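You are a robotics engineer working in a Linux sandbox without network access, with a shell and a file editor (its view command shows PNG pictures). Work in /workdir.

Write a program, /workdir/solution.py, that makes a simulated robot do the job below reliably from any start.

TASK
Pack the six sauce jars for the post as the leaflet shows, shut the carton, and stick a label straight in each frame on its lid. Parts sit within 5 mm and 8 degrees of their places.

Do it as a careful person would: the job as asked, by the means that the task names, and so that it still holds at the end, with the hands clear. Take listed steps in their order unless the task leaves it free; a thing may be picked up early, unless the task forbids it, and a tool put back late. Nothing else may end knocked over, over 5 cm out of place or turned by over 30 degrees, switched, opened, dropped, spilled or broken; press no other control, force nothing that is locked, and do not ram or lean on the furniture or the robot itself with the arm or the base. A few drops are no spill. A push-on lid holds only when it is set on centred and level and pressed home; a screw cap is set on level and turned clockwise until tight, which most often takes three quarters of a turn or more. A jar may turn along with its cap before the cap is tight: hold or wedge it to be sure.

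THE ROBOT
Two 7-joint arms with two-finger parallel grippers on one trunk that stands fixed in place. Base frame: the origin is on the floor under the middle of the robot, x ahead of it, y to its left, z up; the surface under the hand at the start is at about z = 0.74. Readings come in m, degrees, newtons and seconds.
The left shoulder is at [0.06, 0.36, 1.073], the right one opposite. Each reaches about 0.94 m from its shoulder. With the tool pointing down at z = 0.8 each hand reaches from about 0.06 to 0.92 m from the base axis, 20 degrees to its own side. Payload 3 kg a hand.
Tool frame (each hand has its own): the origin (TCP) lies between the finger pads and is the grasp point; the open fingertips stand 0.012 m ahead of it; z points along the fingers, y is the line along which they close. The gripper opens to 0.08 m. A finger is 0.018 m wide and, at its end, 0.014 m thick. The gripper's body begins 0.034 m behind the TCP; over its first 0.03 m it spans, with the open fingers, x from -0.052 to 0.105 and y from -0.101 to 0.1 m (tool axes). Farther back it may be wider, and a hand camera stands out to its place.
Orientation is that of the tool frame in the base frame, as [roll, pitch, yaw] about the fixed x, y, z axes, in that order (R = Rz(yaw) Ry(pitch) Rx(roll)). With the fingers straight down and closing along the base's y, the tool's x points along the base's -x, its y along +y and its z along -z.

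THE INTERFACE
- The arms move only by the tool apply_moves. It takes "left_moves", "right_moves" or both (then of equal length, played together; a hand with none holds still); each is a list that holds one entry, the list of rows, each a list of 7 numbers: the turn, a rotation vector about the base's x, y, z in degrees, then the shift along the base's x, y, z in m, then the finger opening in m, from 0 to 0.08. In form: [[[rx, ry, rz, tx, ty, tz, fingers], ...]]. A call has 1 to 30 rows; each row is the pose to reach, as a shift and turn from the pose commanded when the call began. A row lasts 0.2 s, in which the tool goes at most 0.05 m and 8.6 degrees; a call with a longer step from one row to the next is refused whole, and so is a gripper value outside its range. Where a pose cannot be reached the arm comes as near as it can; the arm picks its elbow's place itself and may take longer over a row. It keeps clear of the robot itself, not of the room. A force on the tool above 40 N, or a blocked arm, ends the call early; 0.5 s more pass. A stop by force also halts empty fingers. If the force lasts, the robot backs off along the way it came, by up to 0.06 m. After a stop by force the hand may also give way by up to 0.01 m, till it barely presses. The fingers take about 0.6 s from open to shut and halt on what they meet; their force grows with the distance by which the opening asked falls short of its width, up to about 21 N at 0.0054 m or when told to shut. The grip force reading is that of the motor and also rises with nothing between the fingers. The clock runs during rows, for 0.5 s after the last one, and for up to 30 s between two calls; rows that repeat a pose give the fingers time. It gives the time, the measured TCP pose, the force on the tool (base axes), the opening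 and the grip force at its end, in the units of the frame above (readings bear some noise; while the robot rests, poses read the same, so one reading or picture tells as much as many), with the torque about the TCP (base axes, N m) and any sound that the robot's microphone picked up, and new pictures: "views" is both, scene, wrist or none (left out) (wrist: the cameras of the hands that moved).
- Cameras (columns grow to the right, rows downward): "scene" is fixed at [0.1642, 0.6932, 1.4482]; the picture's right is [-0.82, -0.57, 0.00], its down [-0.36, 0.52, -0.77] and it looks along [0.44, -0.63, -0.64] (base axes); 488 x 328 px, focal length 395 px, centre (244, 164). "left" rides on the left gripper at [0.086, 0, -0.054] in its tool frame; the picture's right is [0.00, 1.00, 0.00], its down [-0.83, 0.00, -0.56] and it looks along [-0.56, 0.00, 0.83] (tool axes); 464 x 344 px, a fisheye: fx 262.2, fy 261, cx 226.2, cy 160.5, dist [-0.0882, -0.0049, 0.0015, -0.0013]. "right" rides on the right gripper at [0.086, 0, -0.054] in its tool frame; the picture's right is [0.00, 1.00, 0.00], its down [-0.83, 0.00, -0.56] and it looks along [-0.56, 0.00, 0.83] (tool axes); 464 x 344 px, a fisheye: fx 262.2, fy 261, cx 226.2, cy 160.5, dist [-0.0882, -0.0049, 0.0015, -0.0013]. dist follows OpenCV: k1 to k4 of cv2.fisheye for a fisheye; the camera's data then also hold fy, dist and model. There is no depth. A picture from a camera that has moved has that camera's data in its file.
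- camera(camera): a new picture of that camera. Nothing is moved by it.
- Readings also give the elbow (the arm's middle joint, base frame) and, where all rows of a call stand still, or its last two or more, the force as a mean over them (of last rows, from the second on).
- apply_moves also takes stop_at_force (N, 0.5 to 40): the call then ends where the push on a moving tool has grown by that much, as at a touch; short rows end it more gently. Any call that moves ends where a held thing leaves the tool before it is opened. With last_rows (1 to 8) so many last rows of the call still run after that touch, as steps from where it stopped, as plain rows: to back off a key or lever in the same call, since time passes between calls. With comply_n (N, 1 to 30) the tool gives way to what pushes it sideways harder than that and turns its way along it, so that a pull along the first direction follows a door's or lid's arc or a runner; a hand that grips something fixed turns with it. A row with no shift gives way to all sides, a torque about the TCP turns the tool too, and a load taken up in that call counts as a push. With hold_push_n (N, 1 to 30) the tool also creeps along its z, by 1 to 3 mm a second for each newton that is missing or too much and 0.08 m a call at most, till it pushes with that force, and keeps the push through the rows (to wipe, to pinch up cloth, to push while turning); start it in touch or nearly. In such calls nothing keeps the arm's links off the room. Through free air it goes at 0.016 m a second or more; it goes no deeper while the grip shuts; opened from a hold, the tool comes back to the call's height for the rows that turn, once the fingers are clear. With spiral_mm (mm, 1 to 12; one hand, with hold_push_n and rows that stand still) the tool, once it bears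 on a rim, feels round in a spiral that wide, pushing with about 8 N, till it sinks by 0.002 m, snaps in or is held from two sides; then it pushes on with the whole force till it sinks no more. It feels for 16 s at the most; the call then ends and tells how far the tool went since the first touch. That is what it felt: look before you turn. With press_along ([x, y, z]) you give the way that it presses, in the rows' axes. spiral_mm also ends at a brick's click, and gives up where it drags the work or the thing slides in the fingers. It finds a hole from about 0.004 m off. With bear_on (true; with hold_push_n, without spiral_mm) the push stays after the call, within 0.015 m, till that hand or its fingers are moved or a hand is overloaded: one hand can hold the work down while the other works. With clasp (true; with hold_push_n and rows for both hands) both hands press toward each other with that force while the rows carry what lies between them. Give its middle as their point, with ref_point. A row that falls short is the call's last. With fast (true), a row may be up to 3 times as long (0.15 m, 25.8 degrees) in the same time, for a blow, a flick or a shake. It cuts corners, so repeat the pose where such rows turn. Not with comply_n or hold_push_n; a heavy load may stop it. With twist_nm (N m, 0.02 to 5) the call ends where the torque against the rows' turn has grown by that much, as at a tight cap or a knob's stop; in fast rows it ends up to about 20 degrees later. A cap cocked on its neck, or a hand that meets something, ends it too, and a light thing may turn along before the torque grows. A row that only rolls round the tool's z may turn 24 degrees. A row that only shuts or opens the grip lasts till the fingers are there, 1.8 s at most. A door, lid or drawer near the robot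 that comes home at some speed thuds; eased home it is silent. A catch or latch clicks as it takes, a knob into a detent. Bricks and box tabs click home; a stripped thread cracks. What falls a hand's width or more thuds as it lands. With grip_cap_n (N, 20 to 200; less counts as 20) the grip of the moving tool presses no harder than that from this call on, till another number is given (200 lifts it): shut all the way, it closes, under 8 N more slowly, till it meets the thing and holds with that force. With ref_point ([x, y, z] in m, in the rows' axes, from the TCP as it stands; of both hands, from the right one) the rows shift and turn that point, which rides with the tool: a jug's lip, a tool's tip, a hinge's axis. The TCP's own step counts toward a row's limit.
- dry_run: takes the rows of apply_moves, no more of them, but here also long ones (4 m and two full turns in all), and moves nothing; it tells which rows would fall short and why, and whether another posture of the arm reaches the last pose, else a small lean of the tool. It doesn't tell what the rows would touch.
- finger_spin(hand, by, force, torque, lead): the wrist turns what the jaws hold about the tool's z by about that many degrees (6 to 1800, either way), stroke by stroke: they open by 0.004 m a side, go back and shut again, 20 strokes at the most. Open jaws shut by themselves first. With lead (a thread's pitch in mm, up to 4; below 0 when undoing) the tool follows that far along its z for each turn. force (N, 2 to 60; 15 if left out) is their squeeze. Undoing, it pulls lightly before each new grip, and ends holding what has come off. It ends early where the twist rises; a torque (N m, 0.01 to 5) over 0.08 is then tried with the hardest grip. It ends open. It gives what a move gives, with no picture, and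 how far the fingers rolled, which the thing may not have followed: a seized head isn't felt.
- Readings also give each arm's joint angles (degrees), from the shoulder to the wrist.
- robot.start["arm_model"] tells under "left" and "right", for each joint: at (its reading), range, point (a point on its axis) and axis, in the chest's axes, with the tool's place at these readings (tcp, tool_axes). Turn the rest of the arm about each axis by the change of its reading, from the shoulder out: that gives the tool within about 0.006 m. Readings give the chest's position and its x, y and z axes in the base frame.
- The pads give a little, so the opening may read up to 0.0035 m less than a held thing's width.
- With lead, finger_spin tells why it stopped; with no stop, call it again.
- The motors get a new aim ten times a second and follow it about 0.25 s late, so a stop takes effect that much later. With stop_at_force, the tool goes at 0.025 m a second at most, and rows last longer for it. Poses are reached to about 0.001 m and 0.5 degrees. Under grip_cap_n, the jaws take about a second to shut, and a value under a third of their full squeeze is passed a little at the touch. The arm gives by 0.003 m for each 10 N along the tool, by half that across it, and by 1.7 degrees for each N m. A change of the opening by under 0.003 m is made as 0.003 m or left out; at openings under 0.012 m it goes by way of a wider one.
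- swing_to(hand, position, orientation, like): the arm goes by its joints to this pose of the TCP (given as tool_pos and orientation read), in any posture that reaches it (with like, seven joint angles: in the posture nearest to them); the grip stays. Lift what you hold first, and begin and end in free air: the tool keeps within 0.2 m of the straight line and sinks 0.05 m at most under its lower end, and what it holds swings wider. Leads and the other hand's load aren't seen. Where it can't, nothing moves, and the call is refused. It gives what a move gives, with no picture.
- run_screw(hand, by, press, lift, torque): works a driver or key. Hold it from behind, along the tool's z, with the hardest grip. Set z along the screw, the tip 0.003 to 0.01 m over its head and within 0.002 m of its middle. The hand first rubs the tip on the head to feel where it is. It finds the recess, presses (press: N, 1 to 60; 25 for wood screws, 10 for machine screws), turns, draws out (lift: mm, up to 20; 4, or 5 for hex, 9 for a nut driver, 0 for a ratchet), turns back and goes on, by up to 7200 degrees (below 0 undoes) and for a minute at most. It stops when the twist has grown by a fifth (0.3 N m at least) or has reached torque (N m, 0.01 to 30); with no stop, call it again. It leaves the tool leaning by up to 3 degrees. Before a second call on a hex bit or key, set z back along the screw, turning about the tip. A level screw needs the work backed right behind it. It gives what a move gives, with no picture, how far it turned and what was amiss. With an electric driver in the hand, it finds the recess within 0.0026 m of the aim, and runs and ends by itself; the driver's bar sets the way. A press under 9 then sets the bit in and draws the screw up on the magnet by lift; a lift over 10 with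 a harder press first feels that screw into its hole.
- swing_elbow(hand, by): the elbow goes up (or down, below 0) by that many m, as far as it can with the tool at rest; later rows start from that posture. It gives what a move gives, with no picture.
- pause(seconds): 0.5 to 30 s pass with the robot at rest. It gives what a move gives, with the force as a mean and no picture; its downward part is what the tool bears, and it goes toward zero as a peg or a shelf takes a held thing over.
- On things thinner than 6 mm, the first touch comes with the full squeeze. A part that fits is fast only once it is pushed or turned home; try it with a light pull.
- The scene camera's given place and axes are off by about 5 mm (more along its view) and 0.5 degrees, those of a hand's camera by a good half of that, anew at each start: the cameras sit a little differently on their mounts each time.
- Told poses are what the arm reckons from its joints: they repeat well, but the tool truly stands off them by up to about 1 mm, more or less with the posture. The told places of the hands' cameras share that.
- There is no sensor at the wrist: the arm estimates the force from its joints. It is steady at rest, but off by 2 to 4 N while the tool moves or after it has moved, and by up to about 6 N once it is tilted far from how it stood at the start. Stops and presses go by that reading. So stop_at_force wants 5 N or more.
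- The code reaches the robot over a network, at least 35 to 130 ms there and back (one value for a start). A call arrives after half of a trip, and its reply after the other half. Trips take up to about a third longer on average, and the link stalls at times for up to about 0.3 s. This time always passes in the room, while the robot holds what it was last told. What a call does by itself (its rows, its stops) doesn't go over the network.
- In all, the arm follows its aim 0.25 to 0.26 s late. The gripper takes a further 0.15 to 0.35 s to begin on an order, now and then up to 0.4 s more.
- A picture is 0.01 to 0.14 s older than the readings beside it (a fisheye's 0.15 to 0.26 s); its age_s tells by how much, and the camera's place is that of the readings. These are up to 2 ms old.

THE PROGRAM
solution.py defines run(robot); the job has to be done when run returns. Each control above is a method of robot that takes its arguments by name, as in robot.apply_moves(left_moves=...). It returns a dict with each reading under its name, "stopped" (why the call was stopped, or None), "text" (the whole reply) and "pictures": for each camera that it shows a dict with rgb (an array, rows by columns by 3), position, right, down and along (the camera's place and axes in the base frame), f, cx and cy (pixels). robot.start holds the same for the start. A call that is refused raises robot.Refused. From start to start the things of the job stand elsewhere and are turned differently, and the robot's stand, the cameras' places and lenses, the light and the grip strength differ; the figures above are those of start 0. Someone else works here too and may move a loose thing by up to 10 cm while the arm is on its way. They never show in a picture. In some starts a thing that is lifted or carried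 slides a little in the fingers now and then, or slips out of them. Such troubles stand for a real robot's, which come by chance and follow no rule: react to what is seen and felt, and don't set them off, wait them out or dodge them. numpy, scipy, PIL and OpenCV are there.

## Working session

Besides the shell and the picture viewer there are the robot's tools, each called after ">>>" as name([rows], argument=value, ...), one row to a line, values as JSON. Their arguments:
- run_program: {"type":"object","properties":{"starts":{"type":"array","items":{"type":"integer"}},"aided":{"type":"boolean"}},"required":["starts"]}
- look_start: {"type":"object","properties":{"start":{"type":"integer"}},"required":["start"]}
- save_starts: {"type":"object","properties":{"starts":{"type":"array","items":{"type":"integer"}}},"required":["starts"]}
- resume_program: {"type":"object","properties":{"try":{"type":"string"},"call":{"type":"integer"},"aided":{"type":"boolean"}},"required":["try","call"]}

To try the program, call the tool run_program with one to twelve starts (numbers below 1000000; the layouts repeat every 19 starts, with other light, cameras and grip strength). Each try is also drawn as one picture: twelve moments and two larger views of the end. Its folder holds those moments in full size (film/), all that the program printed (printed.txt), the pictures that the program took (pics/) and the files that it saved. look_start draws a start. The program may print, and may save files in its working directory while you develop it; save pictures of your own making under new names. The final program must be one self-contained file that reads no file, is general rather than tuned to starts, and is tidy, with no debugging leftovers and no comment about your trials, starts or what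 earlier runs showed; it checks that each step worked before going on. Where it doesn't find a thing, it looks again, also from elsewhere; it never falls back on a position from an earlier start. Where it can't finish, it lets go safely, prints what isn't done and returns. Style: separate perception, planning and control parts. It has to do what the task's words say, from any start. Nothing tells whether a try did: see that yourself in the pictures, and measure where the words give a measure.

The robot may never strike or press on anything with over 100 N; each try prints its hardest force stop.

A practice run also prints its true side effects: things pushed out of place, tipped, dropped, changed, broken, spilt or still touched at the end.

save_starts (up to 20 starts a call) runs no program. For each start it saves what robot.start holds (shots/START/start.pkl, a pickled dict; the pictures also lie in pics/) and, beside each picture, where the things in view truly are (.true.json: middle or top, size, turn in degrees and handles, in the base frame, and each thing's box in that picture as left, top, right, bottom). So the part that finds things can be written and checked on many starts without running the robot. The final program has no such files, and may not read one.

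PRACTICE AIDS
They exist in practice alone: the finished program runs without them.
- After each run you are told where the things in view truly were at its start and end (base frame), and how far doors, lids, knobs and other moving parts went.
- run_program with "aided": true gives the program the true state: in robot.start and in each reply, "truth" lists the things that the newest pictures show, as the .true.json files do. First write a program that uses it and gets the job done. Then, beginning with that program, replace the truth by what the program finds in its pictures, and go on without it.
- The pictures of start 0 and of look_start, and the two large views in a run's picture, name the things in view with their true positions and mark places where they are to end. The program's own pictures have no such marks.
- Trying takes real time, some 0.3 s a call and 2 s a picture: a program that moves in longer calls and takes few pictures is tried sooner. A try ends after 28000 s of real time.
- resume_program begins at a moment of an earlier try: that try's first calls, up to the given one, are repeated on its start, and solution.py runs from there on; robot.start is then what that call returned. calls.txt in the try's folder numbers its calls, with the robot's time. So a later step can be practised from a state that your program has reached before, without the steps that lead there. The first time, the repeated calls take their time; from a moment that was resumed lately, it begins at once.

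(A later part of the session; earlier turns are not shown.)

```bash
cd /workdir; cat dev/p2_things.py; cat dev/env.py dev/tools.py dev/sv.py dev/t7.py
```

```text
# ---------------------------------------------------------------------------
# Perception 2: the things of this job (x runs along a thing, y away from its front)
# ---------------------------------------------------------------------------

BENCH = 0.74
BENCH_AREA = (0.14, -0.56), (1.06, 0.62)


def carton_shape():
    shape = Shape("carton", 180)
    shape.rectangle(96, 65, 46, "light|brown", (22, 16))
    shape.rectangle(93, 62, 46, "light|brown", (22, 16), sense=-1)
    shape.rectangle(100, 69, 24, "brown", (12, 8))
    shape.rectangle(100, 69, 0, "brown", (12, 8))
    for side in (-1, 1):
        shape.box((-96, 96), (side * 62, side * 65), (0, 46))
        shape.box((side * 93, side * 96), (-65, 65), (0, 46))
        shape.box((-100, 100), (side * 65, side * 69), (0, 24))
        shape.box((side * 96, side * 100), (-69, 69), (0, 24))
    shape.patch("brown", 0.5, 42, border(94, 63))
    shape.patch("brown", 0.5, 12, border(96, 65))
    shape.patch("brown", -0.5, 46, border(107, 76))
    shape.patch("brown", -0.3, 0, border(109, 78))
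    return shape


def pad_shape():
    shape = Shape("foam pad", 180)
    shape.rectangle(86, 60, 10, "light", (20, 14))
    for y in (-31, 31):
        shape.circle(14, 10, "light", 14, sense=-1, y=y)
    shape.box((-86, 86), (-60, 60), (0, 10))
    shape.patch("white", 0.6, 10, border(79, 53))
    shape.patch("white", -0.6, 10, border(93, 67))
    shape.patch("white", 0.3, 10, round_about(21) + (0, 31), round_about(21) - (0, 31))
    shape.patch("white", -0.3, 8, round_about(6) + (0, 31), round_about(6) - (0, 31))
    return shape


def divider_shape(name, half):
    shape = Shape(name, 180)
    for side in (-1, 1):
        shape.line((-half, side * 1.5, 34), (half, side * 1.5, 34), -side * Y, "light|brown", int(half / 3.5))
        shape.line((-half, side * 1.5, 0), (half, side * 1.5, 0), Z, "brown", int(half / 7))
        shape.line((side * half, 0, 0), (side * half, 0, 34), -side * X, "brown", 6)
        shape.line((side * half, -1.5, 34), (side * half, 1.5, 34), -side * X, "light|brown", 2)
    shape.box((-half, half), (-1.5, 1.5), (0, 34))
    return shape


def rack_shape():
    """The block in whose slots the dividers stand; it is known by them."""
    shape = Shape("rack", 360)
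    for divider, offset in RACK_SLOTS:
        shape.include(divider, offset)
    shape.box((-35, 35), (-60, 60), (0, 17))
    shape.patch("brown", 0.3, 15, area((-28, 28), (-54, 54)))
    shape.patch("brown", 0.4, 26, area((-60, -40), (-42, 0), 42), area((40, 60), (-42, 0), 42))
    shape.patch("brown", 0.4, 26, area((-88, -44), (42, 42)), area((44, 88), (42, 42)))
    shape.patch("brown", -0.6, 26, area((-92, -70), (-42, 0), 21), area((70, 92), (-42, 0), 21),
                area((-104, -100), (36, 48)), area((100, 104), (36, 48)))
    shape.patch("brown", -0.5, 15, area((-80, 80), (72, 72)), area((-60, 60), (-72, -72)))
    return shape


def sleeve_shape():
    shape = Shape("net sleeve", 0)
    shape.circle(25, 46.3, "pink", 28, rod=1.8)
    shape.circle(25, 46.3, "pink", 28, rod=-1.8)
    shape.circle(26.8, 1.5, "pink", 20)
    shape.drum(24.5, 0, 43)
    shape.top(round_about(26.5, 30), 48)
    shape.patch("pink", 1.0, 46, round_about(25, 40))
    shape.patch("pink", -0.5, 46, round_about(34, 40))
    shape.patch("pink", -0.3, 46, round_about(15))
    return shape


def jar_shape():
    shape = Shape("sauce jar", 0)
    shape.circle(21.2, 69.5, "gold", 32)
    shape.circle(21.5, 59, "gold", 24, inward=Z)
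    shape.circle(22, 2.5, "red", 20, inward=Z)
    for side in (-1, 1):
        shape.line((0, 0, 58), (0, 0, 70), X, "gold", 2, rod=side * 21.3)
        shape.line((0, 0, 40), (0, 0, 58), X, "red", 3, rod=side * 22)
    shape.drum(20.8, 1, 69)
    shape.top(np.vstack([round_about(22), round_about(12, 12)]), 70)
    shape.patch("gold", 1.0, 68, round_about(16), round_about(8, 12))
    shape.patch("gold", -0.7, 70, round_about(31))
    return shape


def lid_shape():
    shape = Shape("lid", 180)
    shape.rectangle(100, 69, 67, "light|brown", (22, 16))
    shape.rectangle(100, 69, 0, "brown", (14, 10))
    for side in (-1, 1):
        shape.rectangle(32, 48.75, 67, "line", (6, 9), x=side * 55)
        shape.line((0, -36, 96.5), (0, 36, 96.5), X, "red", 8, rod=side * 5)
    shape.box((-100, 100), (-69, 69), (0, 67))
    shape.box((-4, 4), (-47, 47), (92.5, 100.5))
    shape.patch("brown", 0.6, 66, border(93, 62))
    shape.patch("brown", -0.6, 67, border(108, 77))
    shape.patch("red", 0.6, 96, area((0, 0), (-36, 36)))
    return shape


def label_shape(name, hue):
    shape = Shape(name, 180)
    shape.rectangle(25, 40, 0, "light" if hue == "white" else "red", (10, 16))
    shape.box((-25, 25), (-40, 40), (-0.2, 0))
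    shape.patch(hue, 1.0, 0, border(20, 35))
    shape.patch(hue, -0.8, 0, border(31, 46))
    return shape


def feeder_shape():
    """The dark block on which the labels wait; the origin is midway between them."""
    shape = Shape("label feeder", 360)
    for label, offset in FEEDER_SPOTS:
        shape.include(label, offset)
    shape.box((-76, 76), (-13, 50), (0, 85))
    shape.patch("red", 0.7, 86, border(20, 35) + (40, 0))
    shape.patch("red", -0.5, 86, border(31, 46) + (40, 0))
    shape.patch("white", 0.4, 86, border(20, 35) - (40, 0))
    shape.patch("white", -0.6, 85, area((-9, 9), (-8, 40)), area((-66, 66), (45, 45)))
    return shape


def leaflet_shape():
    """A sheet leaning back from its lower edge, known by the two lowest drawings."""
    shape = Shape("leaflet", 360)
    back, rise = np.cos(np.radians(60)), np.sin(np.radians(60))
    for up, left, right in ((38, -140, -70), (60, -140, -125), (22, 56, 144), (78, 56, 144)):
        shape.patch("brown", 0.25, up * rise, area((left, right), (up * back,) * 2))
    shape.patch("red", 0.25, 50 * rise, area((118, 134), (50 * back,) * 2))
    shape.patch("brown", -0.6, 50 * rise, *(area(xs, (50 * back,) * 2) for xs in ((-195, -160), (-45, 40), (160, 195))))
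    sheet = area((-212, 212), (0, 310), 8)
    shape.top(sheet * (1, back), sheet[:, 1] * rise + 4)
    return shape


LONG, SHORT = divider_shape("long divider", 92), divider_shape("short divider", 61)
FRAGILE, ADDRESS = label_shape("fragile label", "red"), label_shape("address label", "white")
RACK_SLOTS = (LONG, (0, 42, 7)), (SHORT, (0, 0, 7)), (SHORT, (0, -42, 7))
FEEDER_SPOTS = (FRAGILE, (40, 0, 86)), (ADDRESS, (-40, 0, 86))
CARTON, PAD, SLEEVE, JAR, LID = carton_shape(), pad_shape(), sleeve_shape(), jar_shape(), lid_shape()
RACK, FEEDER, LEAFLET = rack_shape(), feeder_shape(), leaflet_shape()
import os
for _n in ('p0_geom','p1_view','p2_things','p3_plan','p4_control','p5_job','tools'):
    _f=f'/workdir/dev/{_n}.py'
    if os.path.exists(_f): exec(compile(open(_f).read(),_f,'exec'))
import pickle, glob, os, sys, json
def load_parts(*names):
    return '\n'.join(open(f'/workdir/dev/{n}.py').read() for n in names)
def draw(view, things, others=(), scale=3, crop=True, pad=25):
    im=np.clip(view.rgb*110,0,255).astype(np.uint8)[...,::-1].copy()
    im[~view.open]//=2
    im=cv2.resize(im,None,fx=scale,fy=scale,interpolation=cv2.INTER_CUBIC)
    allp=[]
    for t in things:
        P,px,n,tints=t.outline(view,[*things,*others])
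        if not len(P): continue
        off,w=find_edges(view,px,n,tints,1.5); allp.append(px)
        for p,o,ww in zip(px,off,w):
            col=(0,255,0) if (ww>0.2 and abs(o)<1) else (0,0,255)
            cv2.circle(im,tuple(np.rint(((p+0.5)*scale-0.5)*16).astype(int)),16,col,-1,cv2.LINE_AA,4)
    if crop and allp:
        a=np.vstack(allp); lo=np.maximum(a.min(0)-pad,0).astype(int)*scale; hi=(a.max(0)+pad).astype(int)*scale
        im=im[lo[1]:hi[1],lo[0]:hi[0]]
    return im[::-1,::-1].copy()
def sheet(ims,out,width=1500):
    rows=[];cur=[];w=0
    for im in ims:
        if cur and w+im.shape[1]>width: rows.append(cur);cur=[];w=0
        cur.append(im);w+=im.shape[1]
    rows.append(cur)
    W=max(sum(i.shape[1] for i in r) for r in rows)
    o=[]
    for r in rows:
        H=max(i.shape[0] for i in r)
        row=np.hstack([np.pad(i,((0,H-i.shape[0]),(0,0),(0,0))) for i in r])
        o.append(np.pad(row,((0,2),(0,W-row.shape[1]),(0,0))))
    cv2.imwrite(out,np.vstack(o))
CAM_IN_TOOL=np.eye(4); _a=np.radians(34.3)
CAM_IN_TOOL[:3,:3]=np.column_stack([[0,1,0],[-np.cos(_a),0,-np.sin(_a)],[-np.sin(_a),0,np.cos(_a)]]); CAM_IN_TOOL[:3,3]=[0.0863,0,-0.0545]
def view_of(pic,mount,opening=0.08):
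    T=shift(*pic['position']); T[:3,:3]=Rotation.from_matrix(np.column_stack([pic['right'],pic['down'],pic['along']])).as_matrix()
    return View(pic,T@inverse(CAM_IN_TOOL),opening,mount)
def desc(T): 
    e=Rotation.from_matrix(T[:3,:3]).as_euler('xyz',degrees=True)
    return '[%.1f %.1f %.1f | %.2f %.2f %.2f]'%(*(T[:3,3]*1000),*e)
def measure(make,params,pose,views,freedom,iters=(5,3,3,2,2,1.5,1.5,1.5),sig=3.0,fixed=()):
    """fit the shape's parameters (mm) and its pose"""
    names=[k for k in params if k not in fixed]; p0=dict(params); params=dict(params)
    th=Thing(make(**params),pose); home=pose.copy()
    for reach in iters:
        A=np.diag(np.r_[freedom**-2.0,np.full(len(names),sig**-2.0)]); b=-np.r_[twist_of(inverse(home)@th.pose)/freedom**2,[(params[k]-p0[k])/sig**2 for k in names]]
        res=[]
        for v in views:
            P,px,n,tints=th.outline(v)
            if not len(P): continue
            off,w,Jt,Jc=edge_equations(th,v,[],reach)
            # index of visible marks
            full=apply(th.pose,th.shape.points)
            s0=th.shape; tints0=s0.tints.copy(); s0.tints=np.array([str(i) for i in range(len(full))]); idx=th.outline(v)[3].astype(int); s0.tints=tints0
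            J=[]
            for k in names:
                s=make(**{**params,k:params[k]+0.1}); d=apply(th.pose,s.points)[idx]-full[idx]
                dr=(np.abs(s.radii)-np.abs(s0.radii))[idx]
                rate=Jt[:,:3]@th.pose[:3,:3].T
                J.append(((rate*d).sum(1)-np.linalg.norm(rate,axis=1)*dr)/0.1)
            J=np.hstack([Jt,np.array(J).T.reshape(len(Jt),-1)]); w=w/(1+(off/(0.45*reach))**2)
            A+=J.T@(J*w[:,None]); b+=J.T@(off*w); res.append(off[w>0.1])
        x=np.linalg.solve(A,b); th.pose=nudged(th.pose,x[:6])
        for k,dv in zip(names,x[6:]): params[k]+=dv
        th.shape=make(**params)
    res=np.concatenate(res); sd=np.sqrt(np.diag(np.linalg.inv(A)))[6:]
    print(desc(th.pose),{k:(round(params[k],2),round(s,2)) for k,s in zip(names,sd)},'rms',res.std().round(2),len(res))
    return th
exec(open("/workdir/dev/env.py").read())
np.set_printoptions(legacy='1.25',suppress=True,precision=3)
def survey(s):
    f=sorted(glob.glob(f'/workdir/runs/0[01][019]_start{s}/log.pkl'))[-1]
    M={'left':Mount(),'right':Mount()}
    return [View(p,T,o,M[side]) for n,side,p,T,o in pickle.load(open(f,'rb'))]
def truth(s):
    out={}
    for f in glob.glob(f'/workdir/shots/{s}/pics/*.true.json'):
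        j=json.load(open(f))
        if isinstance(j,dict): j=j.get('things')
        for t in j or []:
            m=t['centre']
            L=out.setdefault(t['name'],[])
            if not any(np.linalg.norm(np.array(m)-a[0])<0.01 for a in L): L.append((np.array(m),t['yaw']))
    return out
exec(open('dev/sv.py').read())
import time
out={}
for s in map(int,sys.argv[1:]):
    V=survey(s); T=truth(s); t0=time.time(); S=Survey(V,*BENCH_AREA); line=f'{s:2d}'; W={}
    def inside(p,th,m): 
        q=apply(inverse(th.pose),p); return (np.abs(q[:2])<np.abs(th.shape.tops[:,:2]).max(0)+m).all()
    for sh,n,yaws in ((LID,1,None),(CARTON,1,None),(PAD,1,None),(RACK,1,None),(FEEDER,1,None),(LEAFLET,1,np.arange(-135,-44,3.)),(SLEEVE,6,None),(JAR,6,None)):
        c=[(sc,p) for sc,p in S.candidates(sh,BENCH,n+30,yaws) if not any(inside(p[:3,3],t,0.02) for k in ('lid','carton') for t in W.get(k,[]))]
        W[sh.name]=[Thing(sh,p) for sc,p in c[:n]]
        if sh is PAD:
            fit([W[k][0] for k in ('lid','carton','foam pad')],V,mounts=[V[0].mount,V[1].mount]); S=Survey(V,*BENCH_AREA)
        if sh is RACK: 
            t=Thing(sh,c[1][1]); fit([t],V[2:],reaches=(5,3,2,1.5))
            line+=' rack %.2f %.2f/%.2f'%(c[0][0],c[1][0],t.support)+str(t.place[:2].round(2))
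    al=[t for v in W.values() for t in v]
    for k,ts in W.items():
        if not len(ts[0].shape.points): continue
        for t in ts: fit([t],V[2:],others=al,reaches=(5,3,2,1.5))
        tn={'carton':'jar carton','lid':'carton lid','rack':'short divider'}.get(k,k); e=[]
        for c,yaw in T.get(tn,[])[:1 if k=='rack' else 9]:
            t=min(ts,key=lambda t:np.linalg.norm(t.place[:2]-c[:2])); e.append((np.linalg.norm(t.place[:2]-c[:2])*1000,abs(wrap(yaw_of(t.pose)-yaw,t.shape.period)) if t.shape.period else 0))
        line+=' | %s %.2f'%(k[:5],min(t.support for t in ts))+(' %.0f/%.0f'%tuple(np.max(e,0)) if e else '')
    r=W['rack'][0].pose; f=W['label feeder'][0].pose
    W['long divider']=[Thing(LONG,r@shift(0,.042,.007))]; W['short divider']=[Thing(SHORT,r@shift(0,y,.007)) for y in (0,-.042)]
    W['fragile label']=[Thing(FRAGILE,f@shift(.04,0,.086))]; W['address label']=[Thing(ADDRESS,f@shift(-.04,0,.086))]
    print(line); out[s]={k:[t.pose for t in v] for k,v in W.items()}
pickle.dump(out,open('tmp/world%s.pkl'%sys.argv[1],'wb'))
```

```bash
cd /workdir; cat dev/x_control.py; cat dev/e6.py; cat dev/e7.py
```

```text
import pickle
LOG=[]
SHOULDER={'left':np.array([0.06,0.36,1.073]),'right':np.array([0.06,-0.36,1.073])}
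MID_TWIST={'left':-45.0,'right':45.0}
def desc(T): 
    e=Rotation.from_matrix(T[:3,:3]).as_euler('xyz',degrees=True)
    return '[%.1f %.1f %.1f | %.2f %.2f %.2f]'%(*(T[:3,3]*1000),*e)
def tool_pose(place,yaw,lean=np.zeros(3)):
    T=turn(lean,1.0)@turn(Z,yaw)@DOWN; T[:3,3]=place; return T
def split_pose(side,T):
    axis=np.cross(-Z,T[:3,2]); lean=unit(axis)*np.degrees(np.arctan2(np.linalg.norm(axis),-T[2,2]))
    yaw=yaw_of(turn(lean,-1.0)@T@DOWN)
    d=T[:3,3]-0.2*T[:3,2]-SHOULDER[side]; mid=np.degrees(np.arctan2(d[1],d[0]))+MID_TWIST[side]
    return np.r_[T[:3,3],mid+wrap(yaw-mid),lean]
class Arm:
    def __init__(s,robot,side):
        s.robot,s.side,s.mount=robot,side,Mount(); s.read(robot.start); s.asked=s.opening
    def read(s,r):
        s.reply=r; s.pose=shift(*r[s.side+'_tool_pos']); s.pose[:3,:3]=Rotation.from_euler('xyz',r[s.side+'_orientation'],degrees=True).as_matrix()
        s.opening=r[s.side+'_opening']; s.force=np.array(r[s.side+'_wrist_force']); s.stopped=r['stopped']
    def play(s,poses,opening,**kw):
        rows=[]
        for T in poses:
            rv=Rotation.from_matrix(T[:3,:3]@s.pose[:3,:3].T).as_rotvec(degrees=True)
            rows.append([*map(float,rv),*map(float,T[:3,3]-s.pose[:3,3]),float(opening)])
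        r=s.robot.apply_moves(**{s.side+'_moves':[rows]},**kw); s.read(r); s.asked=opening
        e=twist_of(inverse(poses[-1])@s.pose)
        extra=[l for l in r['text'].split('\n') if not l.startswith(('left_','right_','t:','chest','left joints','right joints'))]
        print(f"t{r['t']} {s.side} {desc(s.pose)} err {(s.pose[:3,3]-poses[-1][:3,3]).round(4)*1000} {np.degrees(e[3:]).round(1)} F {s.force} T {r[s.side+'_wrist_torque']} op {s.opening} gf {r[s.side+'_gripper_force']} stop {s.stopped} {extra}")
    def move(s,*goals,opening=None,step=0.04,spin=8.0,hold=0,**kw):
        opening=s.asked if opening is None else opening
        a=split_pose(s.side,s.pose); path=[]
        for g in goals:
            b=split_pose(s.side,g); d=b-a
            n=max(1,int(np.ceil(max(np.linalg.norm(d[:3])/step,(abs(d[3])+np.linalg.norm(d[4:]))/spin))))
            for k in range(1,n+1):
                q=a+d*k/n; path.append(tool_pose(q[:3],q[3],q[4:]))
            a=b
        path+=[path[-1]]*hold
        while path:
            n=len(path) if len(path)<=20 else 20
            s.play(path[:n],opening,**kw); path=path[n:]
            if s.stopped: break
    def settle(s,goal,tries=3):
        for _ in range(tries):
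            e=twist_of(inverse(goal)@s.pose)
            if np.linalg.norm(e[:3])<0.3*MM and np.degrees(np.linalg.norm(e[3:]))<0.15: break
            s.play([goal]*2,s.asked)
    def grip(s,opening,**kw): s.play([s.pose]*2,opening,**kw)
    def look(s,name):
        r=s.robot.camera(camera=s.side); LOG.append((name,s.side,r['pictures'][s.side],s.pose,s.opening)); pickle.dump(LOG,open('log.pkl','wb'))
        print('   PIC',name)
    def scene(s): s.robot.camera(camera='scene')
def up(T,dz): return shift(0,0,dz)@T
def at(T,x,y,z,yaw=0): return T@upright(x*MM,y*MM,z*MM,yaw)@DOWN
C=upright(0.6546,-0.0003,0.74,-90.34)
def side_grip(place,heading,alpha):
    T=turn(Z,heading)@turn(Y,-(90-alpha))@turn(Z,-90)@DOWN; T[:3,3]=place; return T
def run(robot):
    np.set_printoptions(suppress=True,precision=2)
    L=Arm(robot,'left'); R=Arm(robot,'right'); L.asked=0.0
    F=upright(0.6605,-0.0565,0.831,-1)
    def P(x,z,a): return side_grip(apply(F,[x*MM,0,z*MM]),-1,a)
    R.move(tool_pose([0.62,-0.2,0.90],90,np.array([25.,0,0])),opening=0.08,hold=2)
    a=65; c,s=np.cos(np.radians(a)),np.sin(np.radians(a)); d=22.7
    def H(phi,dz=0): 
        r=np.radians(phi); return P(40-53.3*np.cos(r)-d*c,53.3*np.sin(r)+d*s+dz,a)
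    L.move(side_grip([0.65,0.2,1.02],-1,70),side_grip([0.64,-0.0565,1.0],-1,70),H(a,15),hold=2)
    L.move(*[H(p) for p in (a,55,45,35,25,15,8)],step=0.004,hold=2); R.look('low')
    L.move(H(0,-4),step=0.001,stop_at_force=7,hold=3); R.look('pressed'); L.look('pressed')
    robot.pause(seconds=1)
    n=np.array([s,0,c]); T=L.pose.copy()
    T2=shift(*(n*0.007+Z*0.002))@T
    L.play([T2]*3,0.014); R.look('open'); L.look('open')
    L.move(shift(-0.010,0,0.004)@T2,step=0.002,hold=2); R.look('back1'); L.look('back1')
    L.move(shift(-0.03,0,0.012)@T2,step=0.003,hold=2); R.look('back2')
    L.move(shift(-0.03,0,0.06)@T2,step=0.005,hold=2); R.look('away'); L.look('away')
    # press
    for x in (0,27,-27):
        L.move(P(x,30,90),opening=0.0,hold=2)
        L.move(P(x,6,90),step=0.002,stop_at_force=8,hold=2); 
        L.move(P(x,40,90),hold=2); R.look('p%d'%x)
    L.move(side_grip([0.62,0.0,1.02],-1,70),side_grip([0.65,0.39,1.0],3,70),hold=1); R.look('done')
    R.move(tool_pose([0.66,-0.15,1.05],90,np.array([25.,0,0])),tool_pose([0.70,0.16,1.0],80,np.array([35.,0,0])),hold=2)
    lab=upright(0.8025,0.395,0.826,3)
    a=60; c,s=np.cos(np.radians(a)),np.sin(np.radians(a))
    def Q(th,w,back=0,dz=0):
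        r=np.radians(th); e=np.array([-13.3-26.7*np.cos(r)-back,26.7*np.sin(r)+dz]); p=e+4*np.array([c,-s])+w/2*np.array([s,c])
        return side_grip(apply(lab,[p[0]*MM,0,p[1]*MM]),3,a)
    L.move(Q(0,44,14,50),opening=0.044,hold=2); L.move(Q(0,44,14),Q(0,44,2),step=0.004,hold=2); L.look('a_in'); R.look('a_in')
    L.move(*[Q(t,44) for t in (10,20,30,40,50)],step=0.003,hold=2); L.look('a_1')
    L.play([Q(52,36),Q(54,28),Q(55,20),Q(55,20)],0.02); L.look('a_2')
    L.play([Q(57,10),Q(60,0),Q(60,0),Q(60,0)],0.0); L.grip(0.0); L.look('a_shut'); R.look('a_shut')
    def H2(phi,dz=0): 
        r=np.radians(phi); return side_grip(apply(lab,[(40-53.3*np.cos(r)-d*c)*MM,0,(53.3*np.sin(r)+d*s+dz)*MM]),3,a)
    L.move(*[H2(p) for p in (10,20,30,45,60)],H2(60,30),step=0.004,hold=2); L.look('a_up'); R.look('a_up')
import pickle
def tool_pose(place,yaw,lean=np.zeros(3)):
    T=turn(lean,1.0)@turn(Z,yaw)@DOWN; T[:3,3]=place; return T
def pose_of(r,side):
    T=shift(*r[side+'_tool_pos']); T[:3,:3]=Rotation.from_euler('xyz',r[side+'_orientation'],degrees=True).as_matrix(); return T
def run(robot):
    r=robot.start; LOG=[]
    for s in ('left','right'): LOG.append(('start',s,r['pictures'][s],pose_of(r,s),0.08))
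    plan=[((0.43,0.25,1.04,10),(0.41,-0.18,1.04,10)),((0.72,0.34,1.05,0),(0.72,-0.20,1.05,0)),((0.58,0.10,1.05,5),(0.56,-0.30,1.04,5))]
    for k,pair in enumerate(plan):
        kw={}
        for s,g in zip(('left','right'),pair):
            A=pose_of(r,s); B=tool_pose(g[:3],0,Y*g[3]); rv=Rotation.from_matrix(B[:3,:3]@A[:3,:3].T).as_rotvec(degrees=True); d=B[:3,3]-A[:3,3]
            kw[s+'_moves']=[[[*map(float,rv*min(i/9,1)),*map(float,d*min(i/9,1)),0.08] for i in range(1,13)]]
        r=robot.apply_moves(**kw,views='wrist')
        for l in r['text'].split('\n'):
            if 'reach' in l or 'stopped' in l: print(k,l[:150])
        for s in ('left','right'): LOG.append(('s%d'%k,s,r['pictures'][s],pose_of(r,s),0.08))
    pickle.dump(LOG,open('log.pkl','wb'))
```

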